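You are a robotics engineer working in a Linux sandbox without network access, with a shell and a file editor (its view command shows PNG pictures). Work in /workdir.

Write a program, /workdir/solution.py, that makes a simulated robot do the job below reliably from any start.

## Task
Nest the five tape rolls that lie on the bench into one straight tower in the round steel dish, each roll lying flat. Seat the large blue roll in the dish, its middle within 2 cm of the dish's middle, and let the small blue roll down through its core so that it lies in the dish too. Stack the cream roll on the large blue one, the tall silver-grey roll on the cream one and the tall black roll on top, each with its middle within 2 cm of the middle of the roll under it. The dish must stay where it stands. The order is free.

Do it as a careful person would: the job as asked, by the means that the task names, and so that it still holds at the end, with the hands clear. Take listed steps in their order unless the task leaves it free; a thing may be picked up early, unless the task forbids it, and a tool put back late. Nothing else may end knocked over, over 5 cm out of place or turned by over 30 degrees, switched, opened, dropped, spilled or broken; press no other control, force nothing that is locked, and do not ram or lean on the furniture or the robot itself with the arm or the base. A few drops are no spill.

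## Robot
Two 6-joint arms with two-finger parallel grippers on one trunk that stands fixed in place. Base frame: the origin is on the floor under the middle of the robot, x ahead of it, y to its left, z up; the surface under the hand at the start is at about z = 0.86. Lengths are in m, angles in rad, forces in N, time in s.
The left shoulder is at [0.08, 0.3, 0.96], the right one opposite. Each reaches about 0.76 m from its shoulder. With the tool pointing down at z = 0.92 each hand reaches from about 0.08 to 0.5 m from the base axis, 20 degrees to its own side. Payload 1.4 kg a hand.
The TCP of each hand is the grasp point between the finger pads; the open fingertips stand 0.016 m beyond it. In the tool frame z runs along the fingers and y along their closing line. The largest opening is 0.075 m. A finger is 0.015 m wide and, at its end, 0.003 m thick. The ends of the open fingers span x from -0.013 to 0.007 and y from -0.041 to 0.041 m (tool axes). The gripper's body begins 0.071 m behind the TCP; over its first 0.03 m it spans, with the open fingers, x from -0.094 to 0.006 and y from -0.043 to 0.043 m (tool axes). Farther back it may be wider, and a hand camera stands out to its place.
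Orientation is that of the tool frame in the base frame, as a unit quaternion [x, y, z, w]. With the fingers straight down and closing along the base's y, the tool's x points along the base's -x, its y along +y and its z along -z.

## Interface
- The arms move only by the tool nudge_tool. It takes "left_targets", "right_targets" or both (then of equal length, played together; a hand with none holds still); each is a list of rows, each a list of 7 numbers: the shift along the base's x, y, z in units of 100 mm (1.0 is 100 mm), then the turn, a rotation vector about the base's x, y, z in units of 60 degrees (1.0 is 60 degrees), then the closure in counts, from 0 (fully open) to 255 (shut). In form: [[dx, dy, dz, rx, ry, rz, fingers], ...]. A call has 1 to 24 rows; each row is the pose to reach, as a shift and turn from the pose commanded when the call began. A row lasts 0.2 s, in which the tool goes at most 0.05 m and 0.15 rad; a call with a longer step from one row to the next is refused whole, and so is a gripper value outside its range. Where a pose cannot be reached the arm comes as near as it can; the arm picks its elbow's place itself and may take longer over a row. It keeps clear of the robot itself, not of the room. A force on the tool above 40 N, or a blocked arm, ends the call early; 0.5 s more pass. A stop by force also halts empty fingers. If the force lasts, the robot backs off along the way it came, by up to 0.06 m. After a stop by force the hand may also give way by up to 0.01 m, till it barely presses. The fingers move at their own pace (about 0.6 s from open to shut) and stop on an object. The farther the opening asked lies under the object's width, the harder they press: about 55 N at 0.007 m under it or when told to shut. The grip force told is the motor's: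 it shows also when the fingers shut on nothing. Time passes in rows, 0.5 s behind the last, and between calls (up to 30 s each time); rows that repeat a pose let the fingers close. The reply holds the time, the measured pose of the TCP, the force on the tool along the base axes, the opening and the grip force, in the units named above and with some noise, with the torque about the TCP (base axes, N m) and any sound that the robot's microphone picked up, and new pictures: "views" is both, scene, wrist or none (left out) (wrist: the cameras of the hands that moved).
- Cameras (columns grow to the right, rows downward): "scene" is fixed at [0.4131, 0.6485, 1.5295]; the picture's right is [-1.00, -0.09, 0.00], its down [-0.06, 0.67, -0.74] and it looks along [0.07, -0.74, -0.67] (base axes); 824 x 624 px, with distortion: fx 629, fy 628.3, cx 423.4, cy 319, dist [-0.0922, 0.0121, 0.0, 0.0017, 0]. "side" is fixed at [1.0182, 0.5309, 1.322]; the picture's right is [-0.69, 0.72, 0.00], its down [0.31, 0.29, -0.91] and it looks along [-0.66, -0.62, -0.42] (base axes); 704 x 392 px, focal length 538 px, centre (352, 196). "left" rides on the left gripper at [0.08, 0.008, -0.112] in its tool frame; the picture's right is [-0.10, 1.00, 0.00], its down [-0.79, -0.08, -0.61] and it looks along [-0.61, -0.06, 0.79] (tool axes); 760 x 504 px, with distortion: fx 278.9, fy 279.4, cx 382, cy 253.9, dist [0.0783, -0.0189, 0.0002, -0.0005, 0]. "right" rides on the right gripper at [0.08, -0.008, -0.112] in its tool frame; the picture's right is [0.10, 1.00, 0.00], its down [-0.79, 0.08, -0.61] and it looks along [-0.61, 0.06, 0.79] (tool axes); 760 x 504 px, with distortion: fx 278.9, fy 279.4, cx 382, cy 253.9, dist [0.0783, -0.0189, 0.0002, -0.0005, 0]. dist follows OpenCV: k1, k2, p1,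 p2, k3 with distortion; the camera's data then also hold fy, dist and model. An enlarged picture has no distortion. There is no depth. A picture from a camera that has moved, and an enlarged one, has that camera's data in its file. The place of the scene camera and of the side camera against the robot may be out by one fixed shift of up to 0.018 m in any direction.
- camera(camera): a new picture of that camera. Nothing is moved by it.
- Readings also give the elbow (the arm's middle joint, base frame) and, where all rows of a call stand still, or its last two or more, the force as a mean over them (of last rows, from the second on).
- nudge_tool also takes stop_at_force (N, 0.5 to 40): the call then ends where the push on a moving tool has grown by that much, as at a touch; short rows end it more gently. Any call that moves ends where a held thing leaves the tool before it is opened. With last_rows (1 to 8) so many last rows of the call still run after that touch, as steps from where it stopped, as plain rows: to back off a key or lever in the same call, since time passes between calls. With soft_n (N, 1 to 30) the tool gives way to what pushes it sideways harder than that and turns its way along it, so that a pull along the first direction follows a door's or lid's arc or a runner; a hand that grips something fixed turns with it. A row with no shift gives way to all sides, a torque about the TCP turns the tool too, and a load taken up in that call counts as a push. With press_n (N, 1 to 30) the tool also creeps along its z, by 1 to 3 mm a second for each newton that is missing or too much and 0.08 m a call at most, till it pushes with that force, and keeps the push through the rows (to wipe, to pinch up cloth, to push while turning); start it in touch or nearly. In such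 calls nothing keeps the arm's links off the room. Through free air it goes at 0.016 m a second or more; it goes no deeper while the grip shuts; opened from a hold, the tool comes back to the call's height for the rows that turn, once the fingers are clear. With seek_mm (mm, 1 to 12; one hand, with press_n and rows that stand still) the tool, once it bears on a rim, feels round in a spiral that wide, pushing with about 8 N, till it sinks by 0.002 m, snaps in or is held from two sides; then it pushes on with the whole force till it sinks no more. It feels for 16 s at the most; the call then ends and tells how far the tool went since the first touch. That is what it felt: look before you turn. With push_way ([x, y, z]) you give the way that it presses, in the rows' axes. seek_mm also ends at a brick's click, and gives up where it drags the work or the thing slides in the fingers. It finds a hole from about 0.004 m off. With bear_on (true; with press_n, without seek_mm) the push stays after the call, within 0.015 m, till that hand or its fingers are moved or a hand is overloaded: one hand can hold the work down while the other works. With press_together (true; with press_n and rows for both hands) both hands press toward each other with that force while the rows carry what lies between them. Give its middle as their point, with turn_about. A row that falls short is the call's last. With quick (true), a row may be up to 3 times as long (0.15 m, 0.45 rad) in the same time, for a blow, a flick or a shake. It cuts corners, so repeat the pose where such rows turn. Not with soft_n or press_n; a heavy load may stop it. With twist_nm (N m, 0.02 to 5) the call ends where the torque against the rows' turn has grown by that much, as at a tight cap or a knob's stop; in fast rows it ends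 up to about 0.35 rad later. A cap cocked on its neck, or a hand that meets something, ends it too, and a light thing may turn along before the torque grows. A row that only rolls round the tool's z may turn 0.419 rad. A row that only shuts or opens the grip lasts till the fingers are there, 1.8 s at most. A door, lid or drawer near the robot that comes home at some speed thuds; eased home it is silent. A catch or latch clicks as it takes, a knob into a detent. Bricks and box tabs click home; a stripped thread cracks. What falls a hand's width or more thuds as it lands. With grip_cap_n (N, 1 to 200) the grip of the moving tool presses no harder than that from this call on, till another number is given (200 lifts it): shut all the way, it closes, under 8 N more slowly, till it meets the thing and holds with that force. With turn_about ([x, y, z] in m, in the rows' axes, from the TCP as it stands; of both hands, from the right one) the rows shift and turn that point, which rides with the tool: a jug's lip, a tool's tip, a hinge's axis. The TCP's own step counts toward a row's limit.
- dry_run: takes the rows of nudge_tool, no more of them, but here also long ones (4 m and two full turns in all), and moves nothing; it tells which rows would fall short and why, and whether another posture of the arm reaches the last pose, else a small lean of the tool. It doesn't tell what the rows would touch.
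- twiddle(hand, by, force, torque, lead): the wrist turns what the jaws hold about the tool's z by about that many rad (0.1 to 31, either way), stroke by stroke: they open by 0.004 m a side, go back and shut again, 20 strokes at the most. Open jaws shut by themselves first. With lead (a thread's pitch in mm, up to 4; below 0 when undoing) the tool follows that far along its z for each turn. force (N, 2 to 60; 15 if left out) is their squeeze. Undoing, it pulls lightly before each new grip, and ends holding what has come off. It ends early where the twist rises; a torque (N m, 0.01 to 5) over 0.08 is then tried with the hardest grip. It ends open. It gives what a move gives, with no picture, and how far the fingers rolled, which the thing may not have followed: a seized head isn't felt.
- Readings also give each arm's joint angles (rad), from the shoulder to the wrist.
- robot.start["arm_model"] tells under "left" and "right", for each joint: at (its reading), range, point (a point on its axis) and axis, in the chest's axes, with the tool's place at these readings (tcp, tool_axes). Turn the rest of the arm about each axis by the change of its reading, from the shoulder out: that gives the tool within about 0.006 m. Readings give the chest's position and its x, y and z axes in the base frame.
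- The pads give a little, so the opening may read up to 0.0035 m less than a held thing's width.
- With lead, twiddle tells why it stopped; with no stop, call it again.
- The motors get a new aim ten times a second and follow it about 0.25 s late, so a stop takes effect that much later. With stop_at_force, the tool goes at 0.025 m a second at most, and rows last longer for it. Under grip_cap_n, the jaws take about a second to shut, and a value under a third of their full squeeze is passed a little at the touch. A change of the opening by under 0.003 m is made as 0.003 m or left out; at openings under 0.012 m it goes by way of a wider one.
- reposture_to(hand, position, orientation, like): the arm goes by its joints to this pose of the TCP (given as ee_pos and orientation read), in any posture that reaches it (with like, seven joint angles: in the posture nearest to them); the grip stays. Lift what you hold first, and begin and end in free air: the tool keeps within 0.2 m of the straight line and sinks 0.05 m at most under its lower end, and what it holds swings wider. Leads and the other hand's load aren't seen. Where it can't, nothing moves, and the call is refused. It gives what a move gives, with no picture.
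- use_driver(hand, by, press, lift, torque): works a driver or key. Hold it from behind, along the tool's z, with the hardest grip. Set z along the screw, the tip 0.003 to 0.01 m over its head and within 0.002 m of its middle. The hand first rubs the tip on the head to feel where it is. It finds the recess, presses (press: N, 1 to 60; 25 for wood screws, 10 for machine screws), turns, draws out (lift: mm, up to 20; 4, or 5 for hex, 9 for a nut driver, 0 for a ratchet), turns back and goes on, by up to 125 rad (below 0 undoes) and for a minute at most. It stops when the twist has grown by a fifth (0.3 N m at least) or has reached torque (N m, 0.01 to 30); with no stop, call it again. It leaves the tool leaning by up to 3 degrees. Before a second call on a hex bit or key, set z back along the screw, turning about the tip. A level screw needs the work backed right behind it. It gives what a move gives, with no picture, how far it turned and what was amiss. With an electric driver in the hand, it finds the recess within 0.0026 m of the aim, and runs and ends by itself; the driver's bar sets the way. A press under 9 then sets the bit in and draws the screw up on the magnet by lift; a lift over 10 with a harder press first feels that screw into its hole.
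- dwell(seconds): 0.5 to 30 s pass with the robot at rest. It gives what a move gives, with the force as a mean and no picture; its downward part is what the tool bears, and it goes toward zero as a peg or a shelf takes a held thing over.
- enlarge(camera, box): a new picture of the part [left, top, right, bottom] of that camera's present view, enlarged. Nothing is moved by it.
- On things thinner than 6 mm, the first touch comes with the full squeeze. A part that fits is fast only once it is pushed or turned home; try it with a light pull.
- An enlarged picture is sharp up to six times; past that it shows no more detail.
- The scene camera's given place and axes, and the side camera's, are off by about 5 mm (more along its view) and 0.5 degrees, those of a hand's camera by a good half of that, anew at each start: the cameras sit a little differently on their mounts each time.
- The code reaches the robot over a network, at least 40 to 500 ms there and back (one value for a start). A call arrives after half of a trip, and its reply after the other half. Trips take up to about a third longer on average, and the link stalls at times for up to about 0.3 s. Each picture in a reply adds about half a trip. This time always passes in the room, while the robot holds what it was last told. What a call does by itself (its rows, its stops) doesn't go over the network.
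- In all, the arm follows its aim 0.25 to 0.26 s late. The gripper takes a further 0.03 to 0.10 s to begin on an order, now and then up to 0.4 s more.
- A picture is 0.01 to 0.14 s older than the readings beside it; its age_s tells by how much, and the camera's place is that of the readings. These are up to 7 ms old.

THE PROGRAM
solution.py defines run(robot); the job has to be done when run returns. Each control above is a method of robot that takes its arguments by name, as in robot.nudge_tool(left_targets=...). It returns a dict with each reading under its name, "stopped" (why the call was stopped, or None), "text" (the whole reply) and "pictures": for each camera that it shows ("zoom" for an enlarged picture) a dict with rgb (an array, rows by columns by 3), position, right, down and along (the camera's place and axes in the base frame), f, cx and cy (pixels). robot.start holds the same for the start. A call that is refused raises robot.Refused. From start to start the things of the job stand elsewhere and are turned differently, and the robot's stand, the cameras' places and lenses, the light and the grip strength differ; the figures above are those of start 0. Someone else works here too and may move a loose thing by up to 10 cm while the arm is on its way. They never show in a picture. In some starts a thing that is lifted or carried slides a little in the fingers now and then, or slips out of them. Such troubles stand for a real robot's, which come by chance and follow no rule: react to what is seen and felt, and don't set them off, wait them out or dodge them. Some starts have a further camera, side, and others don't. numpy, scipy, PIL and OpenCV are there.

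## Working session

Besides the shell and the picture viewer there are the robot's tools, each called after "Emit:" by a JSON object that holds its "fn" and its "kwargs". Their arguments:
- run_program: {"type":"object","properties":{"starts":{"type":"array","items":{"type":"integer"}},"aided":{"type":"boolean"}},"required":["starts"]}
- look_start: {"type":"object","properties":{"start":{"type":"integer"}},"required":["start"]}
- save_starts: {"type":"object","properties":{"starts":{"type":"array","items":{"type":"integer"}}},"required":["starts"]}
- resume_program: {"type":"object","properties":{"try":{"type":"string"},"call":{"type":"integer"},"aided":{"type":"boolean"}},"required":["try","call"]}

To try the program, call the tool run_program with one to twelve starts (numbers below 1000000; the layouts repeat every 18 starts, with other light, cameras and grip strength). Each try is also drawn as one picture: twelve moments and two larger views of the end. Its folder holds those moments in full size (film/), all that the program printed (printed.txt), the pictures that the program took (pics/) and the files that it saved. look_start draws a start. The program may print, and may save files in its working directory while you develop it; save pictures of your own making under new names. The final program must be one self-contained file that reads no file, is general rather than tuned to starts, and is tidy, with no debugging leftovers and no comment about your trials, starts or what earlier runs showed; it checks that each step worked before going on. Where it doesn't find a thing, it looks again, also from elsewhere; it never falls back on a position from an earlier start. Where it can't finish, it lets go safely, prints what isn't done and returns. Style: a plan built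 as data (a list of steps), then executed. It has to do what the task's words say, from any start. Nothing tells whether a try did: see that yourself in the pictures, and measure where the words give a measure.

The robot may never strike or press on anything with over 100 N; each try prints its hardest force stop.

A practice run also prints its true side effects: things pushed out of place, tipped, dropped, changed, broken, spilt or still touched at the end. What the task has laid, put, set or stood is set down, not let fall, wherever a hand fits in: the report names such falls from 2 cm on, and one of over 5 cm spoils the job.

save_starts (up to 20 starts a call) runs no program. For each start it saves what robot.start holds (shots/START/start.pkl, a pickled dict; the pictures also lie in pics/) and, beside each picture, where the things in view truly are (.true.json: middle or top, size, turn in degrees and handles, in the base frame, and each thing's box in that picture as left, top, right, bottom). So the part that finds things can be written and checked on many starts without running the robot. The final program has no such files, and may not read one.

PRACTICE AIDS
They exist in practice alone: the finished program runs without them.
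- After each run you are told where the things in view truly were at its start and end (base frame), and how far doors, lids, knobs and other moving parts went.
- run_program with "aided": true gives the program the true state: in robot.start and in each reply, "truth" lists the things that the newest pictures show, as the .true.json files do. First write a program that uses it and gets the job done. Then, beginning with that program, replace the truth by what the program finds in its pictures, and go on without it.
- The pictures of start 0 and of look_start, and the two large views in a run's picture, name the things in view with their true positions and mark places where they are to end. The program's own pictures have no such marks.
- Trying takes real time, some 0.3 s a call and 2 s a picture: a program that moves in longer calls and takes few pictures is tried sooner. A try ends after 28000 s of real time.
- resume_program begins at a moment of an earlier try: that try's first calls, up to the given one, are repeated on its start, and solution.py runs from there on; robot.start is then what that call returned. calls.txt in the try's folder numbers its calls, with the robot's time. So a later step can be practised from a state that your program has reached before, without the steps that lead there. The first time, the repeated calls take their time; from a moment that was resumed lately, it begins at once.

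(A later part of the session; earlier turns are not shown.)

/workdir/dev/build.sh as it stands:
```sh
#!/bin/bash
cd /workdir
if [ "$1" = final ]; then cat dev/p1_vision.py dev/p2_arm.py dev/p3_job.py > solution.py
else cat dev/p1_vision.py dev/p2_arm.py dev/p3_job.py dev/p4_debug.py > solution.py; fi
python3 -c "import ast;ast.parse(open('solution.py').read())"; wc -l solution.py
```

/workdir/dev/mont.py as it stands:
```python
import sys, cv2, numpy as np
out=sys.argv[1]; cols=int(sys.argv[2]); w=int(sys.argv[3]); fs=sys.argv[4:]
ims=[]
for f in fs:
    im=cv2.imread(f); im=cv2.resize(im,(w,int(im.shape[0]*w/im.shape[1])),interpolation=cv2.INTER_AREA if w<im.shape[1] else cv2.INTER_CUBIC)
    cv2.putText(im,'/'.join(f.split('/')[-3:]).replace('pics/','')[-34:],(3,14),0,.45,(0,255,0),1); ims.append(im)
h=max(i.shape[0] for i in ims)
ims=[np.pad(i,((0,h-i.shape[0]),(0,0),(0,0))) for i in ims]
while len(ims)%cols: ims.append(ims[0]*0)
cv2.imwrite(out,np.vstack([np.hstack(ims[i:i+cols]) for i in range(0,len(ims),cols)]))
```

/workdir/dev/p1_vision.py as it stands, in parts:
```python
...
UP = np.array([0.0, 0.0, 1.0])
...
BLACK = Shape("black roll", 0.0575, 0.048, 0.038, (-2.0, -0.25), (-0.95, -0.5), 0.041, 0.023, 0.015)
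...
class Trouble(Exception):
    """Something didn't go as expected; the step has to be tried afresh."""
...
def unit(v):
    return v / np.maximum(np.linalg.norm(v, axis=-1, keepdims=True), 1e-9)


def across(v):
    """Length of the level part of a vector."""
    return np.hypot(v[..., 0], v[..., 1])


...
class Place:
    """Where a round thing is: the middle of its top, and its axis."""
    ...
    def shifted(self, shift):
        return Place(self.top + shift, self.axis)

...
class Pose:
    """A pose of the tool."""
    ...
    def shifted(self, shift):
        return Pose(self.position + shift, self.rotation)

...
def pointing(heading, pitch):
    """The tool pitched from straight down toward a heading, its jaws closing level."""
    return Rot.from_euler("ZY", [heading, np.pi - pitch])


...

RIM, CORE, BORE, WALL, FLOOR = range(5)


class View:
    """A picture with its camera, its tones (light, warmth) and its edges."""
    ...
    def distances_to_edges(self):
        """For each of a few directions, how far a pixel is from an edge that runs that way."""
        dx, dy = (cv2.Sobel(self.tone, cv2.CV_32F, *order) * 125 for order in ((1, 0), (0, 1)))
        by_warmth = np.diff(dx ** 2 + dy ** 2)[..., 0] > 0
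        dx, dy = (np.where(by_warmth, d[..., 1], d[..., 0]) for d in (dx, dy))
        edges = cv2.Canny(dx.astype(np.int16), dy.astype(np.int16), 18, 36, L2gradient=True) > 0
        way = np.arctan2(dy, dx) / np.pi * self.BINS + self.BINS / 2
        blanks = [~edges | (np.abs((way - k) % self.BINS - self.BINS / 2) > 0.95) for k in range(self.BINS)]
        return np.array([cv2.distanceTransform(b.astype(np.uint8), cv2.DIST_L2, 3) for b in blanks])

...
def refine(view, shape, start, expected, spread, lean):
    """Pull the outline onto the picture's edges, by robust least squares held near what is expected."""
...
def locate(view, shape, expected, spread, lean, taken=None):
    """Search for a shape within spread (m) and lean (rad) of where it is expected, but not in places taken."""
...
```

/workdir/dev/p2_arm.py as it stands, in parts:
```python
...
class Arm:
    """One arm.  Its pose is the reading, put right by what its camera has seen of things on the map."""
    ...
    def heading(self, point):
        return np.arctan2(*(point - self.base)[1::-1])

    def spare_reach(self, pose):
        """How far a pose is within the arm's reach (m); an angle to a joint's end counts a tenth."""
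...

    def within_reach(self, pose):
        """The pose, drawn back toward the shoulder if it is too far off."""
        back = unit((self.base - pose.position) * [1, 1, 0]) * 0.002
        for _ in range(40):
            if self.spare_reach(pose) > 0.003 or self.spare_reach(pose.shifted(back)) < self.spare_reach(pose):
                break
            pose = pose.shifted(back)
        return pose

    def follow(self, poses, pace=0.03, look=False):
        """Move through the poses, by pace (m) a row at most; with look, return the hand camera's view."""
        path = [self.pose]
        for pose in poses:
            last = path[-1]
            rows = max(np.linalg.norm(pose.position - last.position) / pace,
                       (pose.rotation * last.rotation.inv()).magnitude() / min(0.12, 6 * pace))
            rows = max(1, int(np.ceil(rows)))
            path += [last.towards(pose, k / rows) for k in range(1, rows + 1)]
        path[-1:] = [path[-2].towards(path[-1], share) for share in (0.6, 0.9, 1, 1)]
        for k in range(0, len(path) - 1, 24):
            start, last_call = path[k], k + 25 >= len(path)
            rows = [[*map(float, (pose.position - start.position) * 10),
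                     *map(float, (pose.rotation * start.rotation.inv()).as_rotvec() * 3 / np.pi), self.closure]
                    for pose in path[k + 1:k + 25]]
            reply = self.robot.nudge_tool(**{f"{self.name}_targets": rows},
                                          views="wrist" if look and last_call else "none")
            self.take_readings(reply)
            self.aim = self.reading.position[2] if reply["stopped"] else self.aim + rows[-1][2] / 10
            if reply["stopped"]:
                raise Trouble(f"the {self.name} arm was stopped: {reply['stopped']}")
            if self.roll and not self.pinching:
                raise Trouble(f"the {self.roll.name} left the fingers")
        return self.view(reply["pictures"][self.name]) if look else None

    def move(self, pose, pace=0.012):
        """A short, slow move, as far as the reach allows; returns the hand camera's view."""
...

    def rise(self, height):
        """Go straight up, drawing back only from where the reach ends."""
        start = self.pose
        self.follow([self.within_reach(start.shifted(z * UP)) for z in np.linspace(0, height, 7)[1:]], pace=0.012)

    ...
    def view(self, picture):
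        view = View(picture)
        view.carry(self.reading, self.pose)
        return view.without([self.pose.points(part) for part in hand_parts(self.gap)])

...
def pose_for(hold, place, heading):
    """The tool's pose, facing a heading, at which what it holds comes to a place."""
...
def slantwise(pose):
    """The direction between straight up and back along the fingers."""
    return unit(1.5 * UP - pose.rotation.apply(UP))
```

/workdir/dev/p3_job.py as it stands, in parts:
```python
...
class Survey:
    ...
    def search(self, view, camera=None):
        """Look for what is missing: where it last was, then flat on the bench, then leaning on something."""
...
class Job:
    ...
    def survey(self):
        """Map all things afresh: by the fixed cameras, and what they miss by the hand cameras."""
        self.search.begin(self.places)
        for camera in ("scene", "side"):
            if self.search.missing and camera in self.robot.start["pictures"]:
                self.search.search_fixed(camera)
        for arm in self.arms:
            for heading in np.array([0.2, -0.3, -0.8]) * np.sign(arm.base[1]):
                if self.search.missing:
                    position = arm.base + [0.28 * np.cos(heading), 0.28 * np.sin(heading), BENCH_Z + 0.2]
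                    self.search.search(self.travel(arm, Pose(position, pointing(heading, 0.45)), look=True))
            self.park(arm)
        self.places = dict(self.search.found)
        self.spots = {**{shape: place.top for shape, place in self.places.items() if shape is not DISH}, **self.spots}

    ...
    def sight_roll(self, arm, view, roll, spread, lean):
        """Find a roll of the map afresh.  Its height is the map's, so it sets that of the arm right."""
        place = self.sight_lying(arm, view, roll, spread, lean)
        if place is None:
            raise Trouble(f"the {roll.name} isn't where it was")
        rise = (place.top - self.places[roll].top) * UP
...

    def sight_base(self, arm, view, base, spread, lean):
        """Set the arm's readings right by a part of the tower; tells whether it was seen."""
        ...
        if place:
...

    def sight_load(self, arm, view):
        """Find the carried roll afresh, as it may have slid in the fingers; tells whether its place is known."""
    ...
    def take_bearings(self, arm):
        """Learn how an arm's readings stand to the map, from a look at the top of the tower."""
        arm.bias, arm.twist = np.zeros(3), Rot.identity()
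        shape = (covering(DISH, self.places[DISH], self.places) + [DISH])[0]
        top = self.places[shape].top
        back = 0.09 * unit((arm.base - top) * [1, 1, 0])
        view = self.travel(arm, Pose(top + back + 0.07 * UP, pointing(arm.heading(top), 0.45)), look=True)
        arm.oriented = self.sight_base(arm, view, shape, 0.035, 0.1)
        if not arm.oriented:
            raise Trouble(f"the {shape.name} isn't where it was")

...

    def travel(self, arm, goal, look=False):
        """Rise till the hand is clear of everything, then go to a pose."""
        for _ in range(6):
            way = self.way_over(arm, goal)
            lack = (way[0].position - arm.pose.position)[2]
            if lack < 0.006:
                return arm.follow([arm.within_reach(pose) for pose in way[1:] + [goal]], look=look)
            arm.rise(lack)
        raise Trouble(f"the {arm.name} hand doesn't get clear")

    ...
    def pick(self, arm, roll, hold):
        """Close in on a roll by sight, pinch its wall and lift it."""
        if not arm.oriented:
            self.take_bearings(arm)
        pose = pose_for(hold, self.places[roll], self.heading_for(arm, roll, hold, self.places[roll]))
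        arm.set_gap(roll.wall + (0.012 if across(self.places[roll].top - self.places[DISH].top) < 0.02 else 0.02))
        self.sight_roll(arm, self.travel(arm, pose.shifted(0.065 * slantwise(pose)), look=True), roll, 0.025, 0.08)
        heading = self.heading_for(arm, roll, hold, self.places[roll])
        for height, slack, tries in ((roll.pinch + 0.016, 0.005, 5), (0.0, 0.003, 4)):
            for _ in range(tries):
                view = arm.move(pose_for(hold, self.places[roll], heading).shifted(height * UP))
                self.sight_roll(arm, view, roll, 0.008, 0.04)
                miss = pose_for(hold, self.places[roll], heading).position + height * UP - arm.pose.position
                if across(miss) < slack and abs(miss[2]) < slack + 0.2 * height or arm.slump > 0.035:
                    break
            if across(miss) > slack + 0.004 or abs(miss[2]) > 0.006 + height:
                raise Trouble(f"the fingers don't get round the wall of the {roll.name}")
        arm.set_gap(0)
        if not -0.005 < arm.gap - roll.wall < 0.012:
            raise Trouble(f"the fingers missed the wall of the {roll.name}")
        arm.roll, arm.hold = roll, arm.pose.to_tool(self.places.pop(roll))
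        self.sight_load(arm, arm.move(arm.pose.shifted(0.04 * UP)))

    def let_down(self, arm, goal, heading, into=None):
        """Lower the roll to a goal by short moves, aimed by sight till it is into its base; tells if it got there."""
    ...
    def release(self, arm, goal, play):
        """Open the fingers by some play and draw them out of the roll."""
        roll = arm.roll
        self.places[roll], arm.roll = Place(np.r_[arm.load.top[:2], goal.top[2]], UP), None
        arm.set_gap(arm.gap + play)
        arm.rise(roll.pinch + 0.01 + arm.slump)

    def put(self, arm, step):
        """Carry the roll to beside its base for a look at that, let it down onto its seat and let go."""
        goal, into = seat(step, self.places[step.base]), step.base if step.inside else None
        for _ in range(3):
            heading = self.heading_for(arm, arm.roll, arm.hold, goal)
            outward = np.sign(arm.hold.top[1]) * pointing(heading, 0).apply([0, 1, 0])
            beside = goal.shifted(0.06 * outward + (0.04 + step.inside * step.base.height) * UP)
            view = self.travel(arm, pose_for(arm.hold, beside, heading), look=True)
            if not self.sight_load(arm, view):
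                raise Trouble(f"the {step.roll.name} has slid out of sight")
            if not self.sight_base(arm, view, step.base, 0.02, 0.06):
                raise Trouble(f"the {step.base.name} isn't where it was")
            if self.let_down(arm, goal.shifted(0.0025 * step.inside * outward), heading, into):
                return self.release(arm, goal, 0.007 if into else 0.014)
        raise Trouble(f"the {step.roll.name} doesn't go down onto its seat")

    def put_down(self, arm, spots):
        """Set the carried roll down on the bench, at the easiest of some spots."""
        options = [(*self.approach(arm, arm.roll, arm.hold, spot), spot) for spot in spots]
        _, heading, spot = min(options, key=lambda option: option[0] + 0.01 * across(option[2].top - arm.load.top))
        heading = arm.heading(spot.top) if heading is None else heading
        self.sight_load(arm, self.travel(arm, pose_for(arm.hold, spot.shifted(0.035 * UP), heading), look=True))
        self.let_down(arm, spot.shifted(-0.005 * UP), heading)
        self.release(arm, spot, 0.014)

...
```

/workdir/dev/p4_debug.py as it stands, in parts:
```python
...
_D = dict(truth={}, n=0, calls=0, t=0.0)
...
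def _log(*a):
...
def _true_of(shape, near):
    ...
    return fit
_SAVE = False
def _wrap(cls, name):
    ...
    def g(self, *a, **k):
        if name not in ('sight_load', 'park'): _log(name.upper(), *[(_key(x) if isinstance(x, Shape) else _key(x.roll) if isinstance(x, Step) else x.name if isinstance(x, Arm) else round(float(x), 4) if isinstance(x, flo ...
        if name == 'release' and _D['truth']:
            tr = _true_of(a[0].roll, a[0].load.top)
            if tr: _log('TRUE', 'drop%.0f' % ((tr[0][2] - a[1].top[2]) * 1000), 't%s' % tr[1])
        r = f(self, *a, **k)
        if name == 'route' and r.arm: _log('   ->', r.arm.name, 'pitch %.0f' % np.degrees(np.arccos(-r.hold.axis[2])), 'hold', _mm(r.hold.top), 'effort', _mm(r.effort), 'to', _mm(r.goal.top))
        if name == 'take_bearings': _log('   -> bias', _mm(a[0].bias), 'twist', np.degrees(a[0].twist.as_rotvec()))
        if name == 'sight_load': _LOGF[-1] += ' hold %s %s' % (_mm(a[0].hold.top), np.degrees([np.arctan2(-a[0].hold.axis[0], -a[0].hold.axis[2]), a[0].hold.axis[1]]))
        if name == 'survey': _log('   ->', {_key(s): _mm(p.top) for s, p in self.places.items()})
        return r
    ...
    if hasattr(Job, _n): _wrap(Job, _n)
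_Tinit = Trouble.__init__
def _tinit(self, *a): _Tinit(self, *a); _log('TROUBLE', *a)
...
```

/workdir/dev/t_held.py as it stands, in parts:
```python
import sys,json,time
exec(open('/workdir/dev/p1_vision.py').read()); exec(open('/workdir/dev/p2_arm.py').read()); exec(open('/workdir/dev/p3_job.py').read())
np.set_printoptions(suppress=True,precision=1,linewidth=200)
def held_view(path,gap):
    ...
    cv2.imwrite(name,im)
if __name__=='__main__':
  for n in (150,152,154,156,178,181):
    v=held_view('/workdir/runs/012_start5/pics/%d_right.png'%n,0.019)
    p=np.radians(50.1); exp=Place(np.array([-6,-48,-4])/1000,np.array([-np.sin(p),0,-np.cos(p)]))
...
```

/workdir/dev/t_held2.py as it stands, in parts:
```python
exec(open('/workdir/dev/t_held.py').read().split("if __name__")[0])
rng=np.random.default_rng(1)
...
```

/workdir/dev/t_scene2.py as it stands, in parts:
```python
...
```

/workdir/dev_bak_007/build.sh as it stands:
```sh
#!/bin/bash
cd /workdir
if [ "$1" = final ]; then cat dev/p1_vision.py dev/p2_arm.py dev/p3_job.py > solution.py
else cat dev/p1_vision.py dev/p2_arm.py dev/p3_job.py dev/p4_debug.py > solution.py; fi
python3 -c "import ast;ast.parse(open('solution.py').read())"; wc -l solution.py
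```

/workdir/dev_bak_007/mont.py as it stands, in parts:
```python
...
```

```bash
cd /workdir && cp -r dev dev_bak_012 && python3 - <<'EOF'
import re
s=open('dev/p1_vision.py').read()
old='''        edges = cv2.Canny(dx.astype(np.int16), dy.astype(np.int16), 18, 36, L2gradient=True) > 0
'''
new='''        edges = cv2.Canny(dx.astype(np.int16), dy.astype(np.int16), 18, 36, L2gradient=True) > 0
        xx, xy, yy = (cv2.GaussianBlur(moment, (0, 0), 3) for moment in (dx * dx, dx * dy, dy * dy))
        edges &= (np.hypot(xx - yy, 2 * xy) > COH * (xx + yy)) | (np.hypot(dx, dy) > STRONG)  # grain runs every way
'''
assert old in s
s=s.replace(old,new).replace('RIM, CORE, BORE, WALL, FLOOR = range(5)','RIM, CORE, BORE, WALL, FLOOR = range(5)\nCOH, STRONG = 0.6, 100')
open('dev/p1_vision.py','w').write(s)
EOF
python3 dev/t_held.py;  python3 dev/t_held2.py >/dev/null; python3 dev/mont.py /tmp/m.png 2 700 /tmp/h_152_5.jpg /tmp/e_152.jpg /tmp/h_178_5.jpg /tmp/e_178.jpg
```

```text
150 0.005 e0.84 m2.6 [ -4.7 -49.8  -6.3] [49.8  0.4] 0.1s
150 0.01 e0.51 m0.9 [ -6.  -51.1 -13. ] [42.6  4. ] 0.2s
150 0.025 e0.53 m1.1 [ -7.  -47.7 -11.4] [42.1  4.4] 0.5s
152 0.005 e0.57 m0.8 [ -6.3 -48.7  -4.1] [49.7 -0. ] 0.1s
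152 0.01 e0.58 m0.9 [ -6.3 -48.7  -3.5] [50.1 -0.1] 0.1s
152 0.025 e0.53 m1.3 [-22.4 -72.1  12.2] [44.8  4.6] 0.5s
154 0.005 e0.60 m1.0 [ -6.3 -48.6  -3.8] [49.9  0.1] 0.1s
154 0.01 e0.60 m1.0 [ -6.3 -48.6  -3.8] [49.9  0.1] 0.1s
154 0.025 e0.60 m1.0 [ -6.3 -48.6  -3.8] [49.9  0.1] 0.5s
156 0.005 e0.73 m1.9 [ -5.  -48.9  -5.5] [49.8  0.2] 0.1s
156 0.01 e0.61 m1.1 [ -6.  -48.6  -3.4] [50.4  0.1] 0.1s
156 0.025 e0.61 m1.0 [ -5.9 -48.5  -3.3] [50.5  0. ] 0.5s
178 0.005 e0.50 m0.4 [ -5.1 -54.4   0.1] [46.1  0.7] 0.1s
178 0.01 e0.49 m0.2 [ -6.4 -48.9  -2.6] [50.3  0.4] 0.1s
178 0.025 e0.49 m0.2 [ -6.4 -48.9  -2.6] [50.3  0.3] 0.5s
181 0.005 e0.52 m0.5 [ -6.2 -48.9  -4. ] [49.6  0.2] 0.1s
181 0.01 e0.52 m1.1 [ -5.4 -52.1  -8.8] [43.7  4.7] 0.1s
181 0.025 e0.52 m1.0 [  3.  -70.  -18.8] [45.3  6.4] 0.5s
```

View /tmp/m.png

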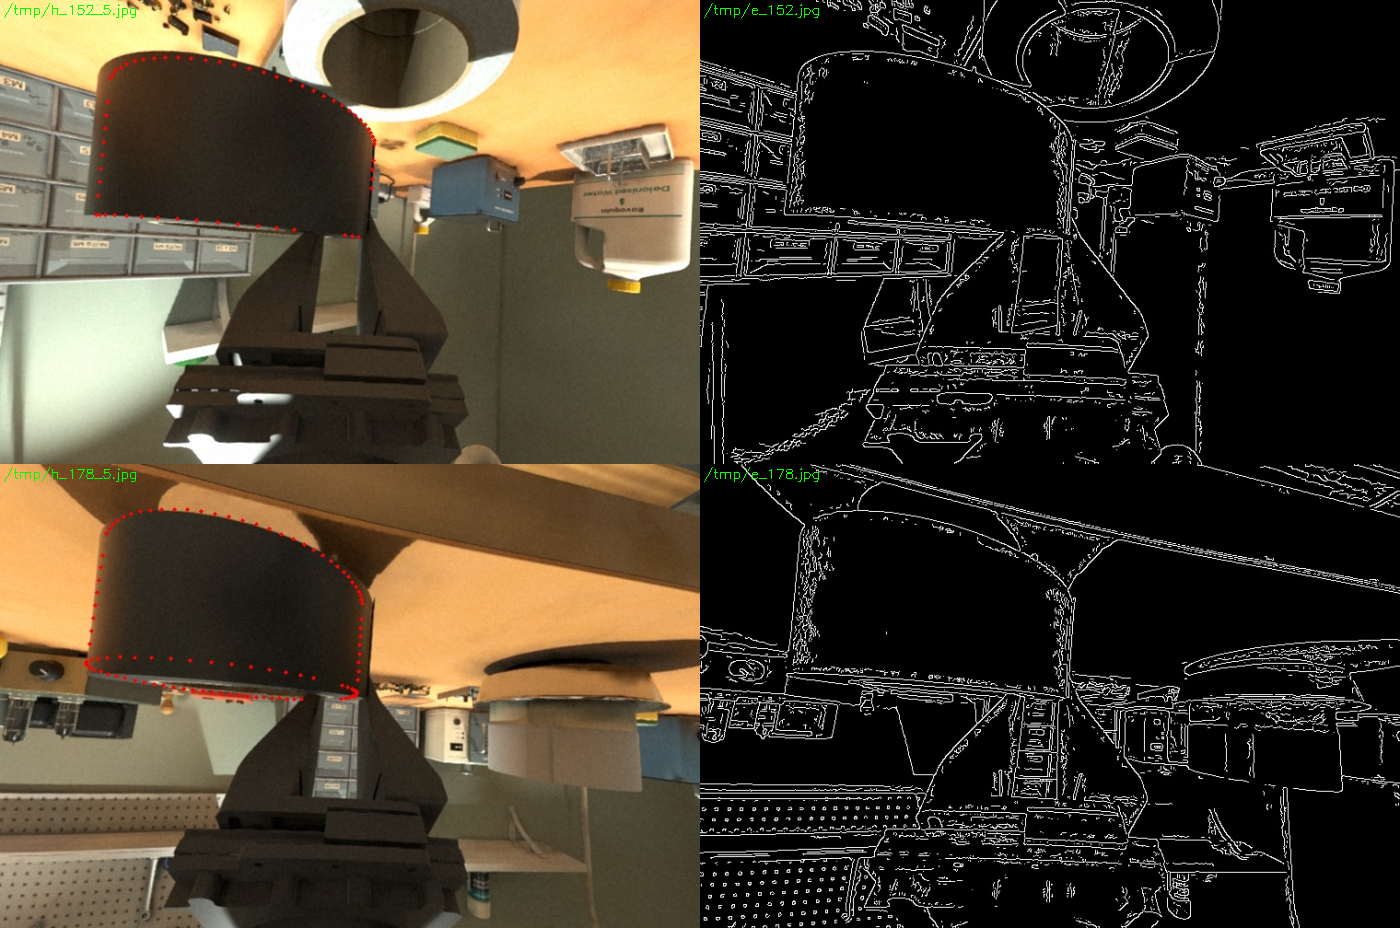

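```bash
cd /workdir && cat > dev/t_reg.py <<'EOF'
"""convergence of locate() on saved fits with perturbed expectations"""
import sys,glob,pickle,json,time,os
def load(src,**kw):
    G={'__name__':'x'}; s=open(src).read()
    for a,b in kw.get('sub',[]):
        assert a in s,a; s=s.replace(a,b)
    import types; m=types.ModuleType('x'); sys.modules['x']=m; exec(s,m.__dict__); return m
import numpy as np, cv2
def mkview(m,d):
    pic=dict(rgb=cv2.imdecode(d['rgb'],1),position=d['origin'],right=d['axes'][0],down=d['axes'][1],along=d['axes'][2],f=d['focal'][0],fy=d['focal'][1],cx=d['centre'][0]+.5,cy=d['centre'][1]+.5,dist=d['dist'])
    v=m.View(pic,1,d['bench']); v.hidden=cv2.imdecode(d['hidden'],0); return v
def cases(globs,step):
    out=[]
    for g in globs:
        for f in sorted(glob.glob(g))[::step]:
            d=pickle.load(open(f,'rb'))
            if d['fit'][2]>0.7 and np.max(d['spread'])<0.03: d['f']=f; out.append(d)
    return out
def test(m,C,name):
    rng=np.random.default_rng(0); bad=[]; n=0; t=time.time()
    for d in C:
        sh=[s for s in m.THINGS if s.name==d['shape']][0]; sh=m.replace(sh,sunk=d['sunk']); v=mkview(m,d)
        for k in range(d.get('reps',1)):
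            e=m.Place(d['fit'][0]+rng.uniform(-1,1,3)*d['spread']*0.7,m.unit(d['fit'][1]+rng.uniform(-1,1,3)*d['lean']*0.5))
            f=m.locate(v,sh,e,d['spread'],d['lean']); n+=1
            err=np.linalg.norm(f.place.top-d['fit'][0])
            if f.edges<d['fit'][2]-0.06: bad.append('%s:%s:%.0f%s'%(d['f'][-12:-4].replace('/fits/','_'),d['shape'][:3],err*1000,'!' if f.sure else ''))
    print(name,'bad',len(bad),'of',n,'%.0fs'%(time.time()-t),' '.join(bad)[:700],flush=True)
def held_cases():
    G={}; exec(open('/workdir/dev/t_held.py').read().split("if __name__")[0].replace('exec(open(','exec(open('),globals())
    out=[]
    for n in (150,152,154,156,178,181):
        v=held_view('/workdir/runs/012_start5/pics/%d_right.png'%n,0.019); p=np.radians(49.8)
        e=Place(np.array([-4.7,-49.8,-6.3])/1000,np.array([-np.sin(p),0.005,-np.cos(p)]))
        rng=np.random.default_rng(0)
        f=max((refine(v,BLACK,e.shifted(rng.normal(size=3)*0.001),e,0.005,0.06) for k in range(30)),key=lambda f:f.edges)
        print(n,round(f.edges,2),f.place.top*1000)
        for sp,le in ((0.005,0.06),(0.025,0.35)):
            out.append(dict(rgb=cv2.imencode('.png',v.rgb)[1],hidden=cv2.imencode('.png',v.hidden)[1],origin=v.origin,axes=v.axes,focal=v.focal,centre=v.centre,dist=v.dist,bench=v.bench,shape=BLACK.name,sunk=False,spread=sp,lean=le,fit=(f.place.top,f.place.axis,f.edges),f='H%d_%d.pkl'%(n,sp*1000),reps=3))
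    return out
if __name__=='__main__':
    pickle.dump(held_cases(),open('/workdir/dev/held.pkl','wb'))
EOF
python3 dev/t_reg.py
cat > /tmp/r1.py <<'EOF'
import sys; sys.path.insert(0,'/workdir/dev')
from t_reg import *
H=pickle.load(open('/workdir/dev/held.pkl','rb')); C=cases(['/workdir/runs/006_start*/fits/*.pkl'],3)
for name,m in (('old',lambda:load('/workdir/dev_bak_012/p1_vision.py')),('coh',lambda:load('/workdir/dev/p1_vision.py'))):
    m=m(); test(m,H,name+' H'); test(m,C,name+' C')
EOF
python3 /tmp/r1.py
```

```text
150 0.84 [ -4.7 -49.8  -6.3]
152 0.91 [ -4.9 -50.1  -6.1]
154 0.91 [ -4.8 -50.2  -6. ]
156 0.89 [ -4.7 -50.1  -5.9]
178 0.89 [ -4.  -50.4  -4.2]
181 0.82 [ -3.8 -49.5  -5.5]
old H bad 34 of 36 13s H150_5:bla:4 H150_5:bla:2 H150_5:bla:4 H150_25:bla:18 H150_25:bla:18 H150_25:bla:15 H152_5:bla:3 H152_5:bla:4 H152_25:bla:44 H152_25:bla:18 H152_25:bla:19 H154_5:bla:10 H154_5:bla:9 H154_5:bla:2 H154_25:bla:28 H154_25:bla:25 H154_25:bla:20 H156_5:bla:4 H156_5:bla:4 H156_5:bla:3 H156_25:bla:21 H156_25:bla:13 H156_25:bla:17 H178_5:bla:3 H178_5:bla:8 H178_5:bla:9 H178_25:bla:19 H178_25:bla:14 H178_25:bla:18 H181_5:bla:4 H181_5:bla:3 H181_25:bla:14 H181_25:bla:17 H181_25:bla:37
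old C bad 4 of 108 22s fits/073:lar:0! fits/154:lar:0! fits/101:sma:7! fits/134:sma:5!
coh H bad 28 of 36 12s H150_5:bla:7 H150_25:bla:7 H150_25:bla:7 H150_25:bla:6 H152_5:bla:2 H152_5:bla:3 H152_25:bla:48 H152_25:bla:18 H152_25:bla:2 H154_5:bla:3 H154_25:bla:9 H154_25:bla:11 H154_25:bla:10 H156_5:bla:3 H156_5:bla:3 H156_25:bla:21 H156_25:bla:13 H156_25:bla:11 H178_5:bla:3 H178_5:bla:5 H178_5:bla:7 H178_25:bla:19 H178_25:bla:10 H178_25:bla:18 H181_5:bla:3 H181_25:bla:16 H181_25:bla:4 H181_25:bla:16
coh C bad 6 of 108 31s fits/073:lar:0! fits/154:lar:0! fits/157:sma:0! fits/199:sma:0! fits/101:sma:5! fits/134:sma:5!
```

```bash
cd /workdir && cat > /tmp/r2.py <<'EOF'
import sys; sys.path.insert(0,'/workdir/dev')
from t_reg import *
H=pickle.load(open('/workdir/dev/held.pkl','rb')); C=cases(['/workdir/runs/006_start*/fits/*.pkl'],3)
den=[("edges = hits.sum(1) / (0.7 * shown.sum(1) + 0.3 * shown.shape[1])","edges = hits.sum(1) / (0.7 * shown.sum(1) + 0.3 * line.facing.sum(1) + 2)")]
lenw=[("edges = hits.sum(1) / (0.7 * shown.sum(1) + 0.3 * shown.shape[1])","edges = (hits * line.lengths).sum(1) / ((0.7 * shown + 0.3 * line.facing) * line.lengths + 1e-3).sum(1)")]
reach=[("for reach in (4, 3, 2, 2, 1.5):","for reach in ((10, 7) if shape.radius * view.focal[0] > 90 * np.linalg.norm(top - view.origin) else ()) + (4, 3, 2, 2, 1.5):")]
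slack=[("for slack in (6, 4, 2.5):","for slack in (10, 6, 4, 2.5)[int(pixel > 0.0006):]:")]
V={'den':den,'lenw':lenw,'reach':reach,'slack':slack,'den+reach':den+reach,'den+slack':den+slack,'all':den+reach+slack}
for name in sys.argv[1:]:
    m=load('/workdir/dev/p1_vision.py',sub=V[name]); test(m,H,name+' H'); test(m,C,name+' C')
EOF
(python3 /tmp/r2.py den lenw reach slack > /tmp/o1 &  python3 /tmp/r2.py den+reach den+slack all > /tmp/o2; wait); cat /tmp/o1 /tmp/o2 | cut -c1-330
```

```text
den H bad 4 of 36 15s H150_25:bla:3! H152_25:bla:2! H156_25:bla:1! H178_25:bla:1!
den C bad 3 of 108 29s fits/073:lar:0! fits/154:lar:0! fits/157:sma:0!
lenw H bad 6 of 36 16s H150_25:bla:2! H150_25:bla:2! H152_25:bla:3! H156_25:bla:3! H156_25:bla:1! H178_25:bla:3!
lenw C bad 3 of 108 33s fits/073:lar:0! fits/154:lar:0! fits/199:sma:1!
reach H bad 25 of 36 18s H150_5:bla:7 H150_25:bla:8 H150_25:bla:6 H150_25:bla:7 H152_5:bla:1! H152_5:bla:1 H152_25:bla:48 H152_25:bla:4 H152_25:bla:3 H154_25:bla:8 H154_25:bla:11 H154_25:bla:9 H156_5:bla:1! H156_25:bla:24 H156_25:bla:13 H156_25:bla:10 H178_5:bla:4! H178_5:bla:6 H178_25:bla:19 H178_25:bla:3 H178_25:bla:18 H181_5:
reach C bad 7 of 108 36s fits/022:dis:0! fits/073:lar:0! fits/154:lar:0! fits/157:sma:0! fits/199:sma:0! fits/101:sma:5! fits/134:sma:5!
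slack H bad 31 of 36 20s H150_5:bla:3 H150_5:bla:6 H150_25:bla:6 H150_25:bla:7 H150_25:bla:7 H152_5:bla:3 H152_5:bla:4 H152_25:bla:62 H152_25:bla:18 H152_25:bla:19 H154_5:bla:4 H154_25:bla:9 H154_25:bla:25 H154_25:bla:9 H156_5:bla:8 H156_5:bla:8 H156_5:bla:3 H156_25:bla:9 H156_25:bla:12 H156_25:bla:9 H178_5:bla:3 H178_5:bla:6 H1
slack C bad 3 of 108 37s fits/073:lar:0! fits/154:lar:0! fits/101:sma:18!
den+reach H bad 0 of 36 15s 
den+reach C bad 4 of 108 33s fits/022:dis:0! fits/073:lar:0! fits/154:lar:0! fits/157:sma:0!
den+slack H bad 2 of 36 17s H156_25:bla:1! H178_25:bla:1!
den+slack C bad 2 of 108 37s fits/073:lar:0! fits/154:lar:0!
all H bad 0 of 36 19s 
all C bad 3 of 108 38s fits/022:dis:0! fits/073:lar:0! fits/154:lar:0!
```

```bash
cd /workdir && python3 - <<'EOF'
s=open('dev/p1_vision.py').read()
s=s.replace("edges = hits.sum(1) / (0.7 * shown.sum(1) + 0.3 * shown.shape[1])","edges = hits.sum(1) / (0.7 * shown.sum(1) + 0.3 * line.facing.sum(1) + 2)")
s=s.replace("""    for reach in (4, 3, 2, 2, 1.5):
""","""    size = shape.radius * view.focal[0] / np.linalg.norm(top - view.origin)
    for reach in np.geomspace(np.clip(size / 12, 4, 10), 1.5, 6):
""")
open('dev/p1_vision.py','w').write(s)
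EOF
cat > /tmp/r3.py <<'EOF'
import sys; sys.path.insert(0,'/workdir/dev')
from t_reg import *
H=pickle.load(open('/workdir/dev/held.pkl','rb')); C=cases(['/workdir/runs/006_start*/fits/*.pkl'],2)
V={'new':[],'nocoh':[("COH, STRONG = 0.6, 100","COH, STRONG = 0.0, 100")],'coh.4':[("COH, STRONG = 0.6, 100","COH, STRONG = 0.45, 100")]}
for name in sys.argv[1:]:
    m=load('/workdir/dev/p1_vision.py',sub=V[name]); test(m,H,name+' H'); test(m,C,name+' C')
EOF
(python3 /tmp/r3.py new coh.4 > /tmp/o1 &  python3 /tmp/r3.py nocoh > /tmp/o2; python3 dev/t_scene2.py scene > /tmp/o3; wait); cat /tmp/o1 /tmp/o2 /tmp/o3| cut -c1-330
```

```text
new H bad 0 of 36 17s 
new C bad 10 of 157 47s fits/047:sma:0! fits/073:lar:0! fits/087:lar:0! fits/095:lar:0! fits/199:sma:1! fits/201:sma:0! fits/203:sma:1 fits/257:sil:0! fits/263:sil:0! fits/102:lar:0
coh.4 H bad 2 of 36 14s H152_25:bla:1! H178_25:bla:2!
coh.4 C bad 10 of 157 41s fits/047:sma:0! fits/073:lar:0! fits/087:lar:0! fits/095:lar:0! fits/199:sma:1! fits/201:sma:0! fits/203:sma:1 fits/257:sil:0! fits/263:sil:0! fits/102:lar:1
nocoh H bad 14 of 36 17s H150_25:bla:6 H150_25:bla:14 H150_25:bla:6 H152_25:bla:53 H152_25:bla:32 H154_25:bla:2! H154_25:bla:25 H156_25:bla:5 H156_25:bla:13 H156_25:bla:17 H178_25:bla:6 H181_25:bla:7 H181_25:bla:8 H181_25:bla:4
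nocoh C bad 10 of 157 47s fits/047:sma:0! fits/073:lar:0! fits/087:lar:0! fits/095:lar:0! fits/199:sma:1! fits/201:sma:0! fits/203:sma:1 fits/257:sil:0! fits/263:sil:0! fits/102:lar:1
 0  | 0.90 1.00 (0.37 0.4)  | 0.80 1.00 (0.41 0.9)  | 0.87 1.00 (0.44 0.4)  | 0.92 1.00 (0.77 0.8)  | 0.94 1.00 (0.60 1.0)  | 0.78 0.99 (0.38 0.8)  1.7
 1  | 0.94 1.00 (0.42 0.7)  | 0.73 1.00 (0.38 0.7)  | 0.93 1.00 (0.45 0.5)  | 0.75 0.81 (0.82 0.9)! | 0.93 1.00 (0.63 0.7)  | 0.88 1.00 (0.93 0.3)  1.9
 2  | 0.94 1.00             | 0.82 1.00 (0.30 0.8)  | 0.85 1.00 (0.35 0.4)  | 0.69 0.73 (0.85 0.7)! | 0.95 1.00 (0.90 0.3)  | 0.90 1.00 (0.61 0.4)  1.6
 3  | 0.94 1.00 (0.30 0.3)  | 0.70 1.00 (0.36 0.9)  | 0.95 1.00 (0.33 0.3)  | 0.91 1.00 (0.78 0.9)  | 0.94 1.00 (0.93 0.3)  | 0.93 1.00 (0.94 0.3)  2.1
 4  | 0.95 1.00 (0.48 0.4)  | 0.74 1.00 (0.38 0.7)  | 0.88 1.00 (0.33 0.3)  | 0.62 0.63 (0.95 0.0)! | 0.65 0.76 (0.75 0.4)! | 0.75 0.87 (0.65 0.8)  2.0
 5  | 0.94 1.00 (0.32 0.3)  | 0.68 1.00 (0.36 0.9)  | 0.90 1.00 (0.29 0.4)  | 0.92 1.00 (0.80 0.9)  | 0.91 1.00 (0.82 1.0)  | 0.92 1.00 (0.91 0.5)  2.0
 6  | 0.94 1.00 (0.53 0.5)  | 0.76 1.00 (0.34 0.9)  | 0.94 1.00 (0.34 0.3)  | 0.91 1.00 (0.86 0.8)  | 0.94 1.00 (0.94 0.5)  | 0.94 1.00 (0.94 0.5)  1.9
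 7  | 0.96 1.00 (0.29 0.4)  | 0.74 1.00 (0.39 0.8)  | 0.94 1.00 (0.33 0.3)  | 0.94 1.00 (0.82 1.0)  | 0.92 1.00 (0.90 0.7)  | 0.90 1.00 (0.40 0.9)  1.9
 8  | 0.71 0.74 (0.33 0.3)  | 0.66 1.00 (0.49 0.8)! | 0.93 1.00 (0.36 0.4)  | 0.93 1.00 (0.92 0.5)  | 0.68 0.71 (0.92 0.8)! | 0.93 1.00 (0.79 0.5)  2.3
 9  | 0.94 1.00 (0.41 0.4)  | 0.81 1.00 (0.36 1.0)  | 0.88 1.00 (0.47 0.4)  | 0.92 1.00 (0.73 0.9)  | 0.93 1.00 (0.84 1.0)  | 0.87 0.98 (0.39 0.9)  1.7
10  | 0.93 1.00 (0.29 0.3)  | 0.82 1.00 (0.35 0.9)  | 0.90 1.00 (0.50 0.3)  | 0.88 1.00 (0.93 0.0)  | 0.93 1.00 (0.77 1.0)  | 0.85 0.97 (0.41 1.0)  1.8
11  | 0.79 0.82 (0.33 0.3)  | 0.74 1.00 (0.38 0.9)  | 0.93 1.00 (0.36 0.3)  | 0.94 1.00 (0.87 0.8)  | 0.94 1.00 (0.94 0.5)  | 0.94 1.00 (0.94 0.6)  1.9
12  | 0.95 1.00 (0.33 0.3)  | 0.67 1.00 (0.44 0.8)  | 0.90 1.00 (0.35 0.4)  | 0.70 0.66 (0.79 1.0)! | 0.88 1.00 (0.94 0.5)  | 0.94 1.00 (0.88 0.5)  2.0
13  | 0.85 0.97 (0.30 0.3)  | 0.68 1.00 (0.34 0.9)  | 0.89 1.00 (0.34 0.3)  | 0.94 1.00 (0.83 0.6)  | 0.61 0.73 (0.93 0.8)! | 0.93 1.00 (0.81 0.4)  2.2
14  | 0.96 1.00 (0.28 0.4)  | 0.70 1.00 (0.36 0.6)  | 0.92 1.00 (0.37 0.3)  | 0.90 0.95 (0.87 0.7)  | 0.95 1.00 (0.94 0.6)  | 0.94 1.00 (0.95 0.6)  2.3
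15  | 0.95 1.00 (0.28 0.4)  | 0.73 1.00 (0.37 0.9)  | 0.93 1.00 (0.36 0.3)  | 0.94 1.00 (0.83 1.0)  | 0.92 1.00 (0.94 0.6)  | 0.95 1.00 (0.92 0.5)  2.1
16  | 0.74 0.75 (0.18 0.3)  | 0.78 1.00 (0.45 0.8)  | 0.94 1.00 (0.37 0.4)  | 0.53 0.78 (0.79 0.2)! | 0.80 0.83 (0.45 0.8)  | 0.92 1.00 (0.79 0.6)  2.0
17  | 0.96 1.00 (0.25 0.5)  | 0.70 1.00 (0.48 0.7)  | 0.92 1.00 (0.34 0.3)  | 0.94 1.00 (0.84 0.8)  | 0.95 1.00 (0.92 0.8)  | 0.93 1.00 (0.95 0.3)  2.0
```

```bash
cd /workdir && python3 - <<'EOF'
s=open('dev/p1_vision.py').read()
s=s.replace("\nCOH, STRONG = 0.6, 100","")
s=s.replace("(np.hypot(xx - yy, 2 * xy) > COH * (xx + yy)) | (np.hypot(dx, dy) > STRONG)  # grain runs every way","(np.hypot(xx - yy, 2 * xy) > 0.6 * (xx + yy)) | (np.hypot(dx, dy) > 100)    # not grain")
open('dev/p1_vision.py','w').write(s)

s=open('dev/p2_arm.py').read()
old=s[s.index("    def within_reach(self, pose):"):s.index("    def follow(self")]
new='''    def within_reach(self, pose, margin=0.003):
        """The pose, drawn back toward the shoulder if it is too far off."""
        lift = (self.aim - self.reading.position[2]) * UP
        back = unit((self.base - pose.position) * [1, 1, 0]) * 0.002
        for _ in range(40):
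            here, nearer = (self.spare_reach(pose.shifted(shift)) for shift in (lift, lift + back))
            if here > margin or nearer < here + 0.0002:
                break
            pose = pose.shifted(back)
        return pose

'''
s=s.replace(old,new)
s=s.replace('''                raise Trouble(f"the {self.roll.name} left the fingers")
''','''                raise Trouble(f"the {self.roll.name} left the fingers")
            if across(self.pose.position - path[k + len(rows)].position) > 0.05:
                raise Trouble(f"the {self.name} arm fell short")
''')
s=s.replace('''    def rise(self, height):''','''    def look(self):
        """Let the arm come to rest; returns the hand camera's view."""
        return self.follow([self.pose] * 3, look=True)

    def bed(self):
        """Go on down by little steps till something bears the load."""
        for _ in range(4):
            before = self.pose
            self.follow([before.shifted(-0.008 * UP)], pace=0.004)
            if before.position[2] - self.pose.position[2] < 0.005:
                break

    def rise(self, height):''')
open('dev/p2_arm.py','w').write(s)

s=open('dev/p3_job.py').read()
s=s.replace('''                    self.search.search(self.travel(arm, Pose(position, pointing(heading, 0.45)), look=True))
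''','''                    self.travel(arm, Pose(position, pointing(heading, 0.45)))
                    self.search.search(arm.look())
''')
s=s.replace('''        view = self.travel(arm, Pose(top + back + 0.07 * UP, pointing(arm.heading(top), 0.45)), look=True)
        arm.oriented = self.sight_base(arm, view, shape, 0.035, 0.1)
''','''        self.travel(arm, Pose(top + back + 0.07 * UP, pointing(arm.heading(top), 0.45)))
        arm.oriented = self.sight_base(arm, arm.look(), shape, 0.035, 0.1)
''')
s=s.replace("def travel(self, arm, goal, look=False):","def travel(self, arm, goal):")
s=s.replace("return arm.follow([arm.within_reach(pose) for pose in way[1:] + [goal]], look=look)","return arm.follow([arm.within_reach(pose, 0.012) for pose in way[1:] + [goal]])")
s=s.replace('''        self.sight_roll(arm, self.travel(arm, pose.shifted(0.065 * slantwise(pose)), look=True), roll, 0.025, 0.08)
''','''        self.travel(arm, pose.shifted(0.065 * slantwise(pose)))
        self.sight_roll(arm, arm.look(), roll, 0.025, 0.08)
''')
s=s.replace('''            view = self.travel(arm, pose_for(arm.hold, beside, heading), look=True)
''','''            self.travel(arm, pose_for(arm.hold, beside, heading))
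            view = arm.look()
''')
s=s.replace('''        self.sight_load(arm, self.travel(arm, pose_for(arm.hold, spot.shifted(0.035 * UP), heading), look=True))
        self.let_down(arm, spot.shifted(-0.005 * UP), heading)
''','''        self.travel(arm, pose_for(arm.hold, spot.shifted(0.035 * UP), heading))
        self.sight_load(arm, arm.look())
        self.let_down(arm, spot, heading)
''')
s=s.replace('''        """Open the fingers by some play and draw them out of the roll."""
        roll = arm.roll
''','''        """Make sure that the roll is borne, open the fingers by some play and draw them out of it."""
        arm.bed()
        roll = arm.roll
''')
open('dev/p3_job.py','w').write(s)

s=open('dev/p4_debug.py').read()
s=s.replace('''        if name == 'release' and _D['truth']:
            tr = _true_of(a[0].roll, a[0].load.top)
            if tr: _log('TRUE', 'drop%.0f' % ((tr[0][2] - a[1].top[2]) * 1000), 't%s' % tr[1])
''','''        if name == 'release': _D['goal'] = a[1]
''')
s=s.replace('''_Tinit = Trouble.__init__''','''_bed = Arm.bed
def _bed2(self):
    def true():
        tr = _true_of(self.roll, self.load.top)
        return ('%.0f' % ((tr[0][2] - _D['goal'].top[2]) * 1000), tr[1], tr[0]) if tr else ('?', '?', np.zeros(3))
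    a = true(); n = _D['calls']; _bed(self); n = _D['calls'] - n
    if _D['truth']:
        self.robot.camera(camera=self.name); b = true()
        _log('TRUE', 'drop%s>%s' % (a[0], b[0]), 't%s>%s' % (a[1], b[1]), 'n%d' % n, 'slid%.0f' % (1000 * across(a[2] - b[2])))
Arm.bed = _bed2
_Tinit = Trouble.__init__''')
s=s.replace("_SAVE = False","_SAVE = True")
open('dev/p4_debug.py','w').write(s)
EOF
grep -n "look=True" dev/p3_job.py; dev/build.sh
```

```text
1229 solution.py
```

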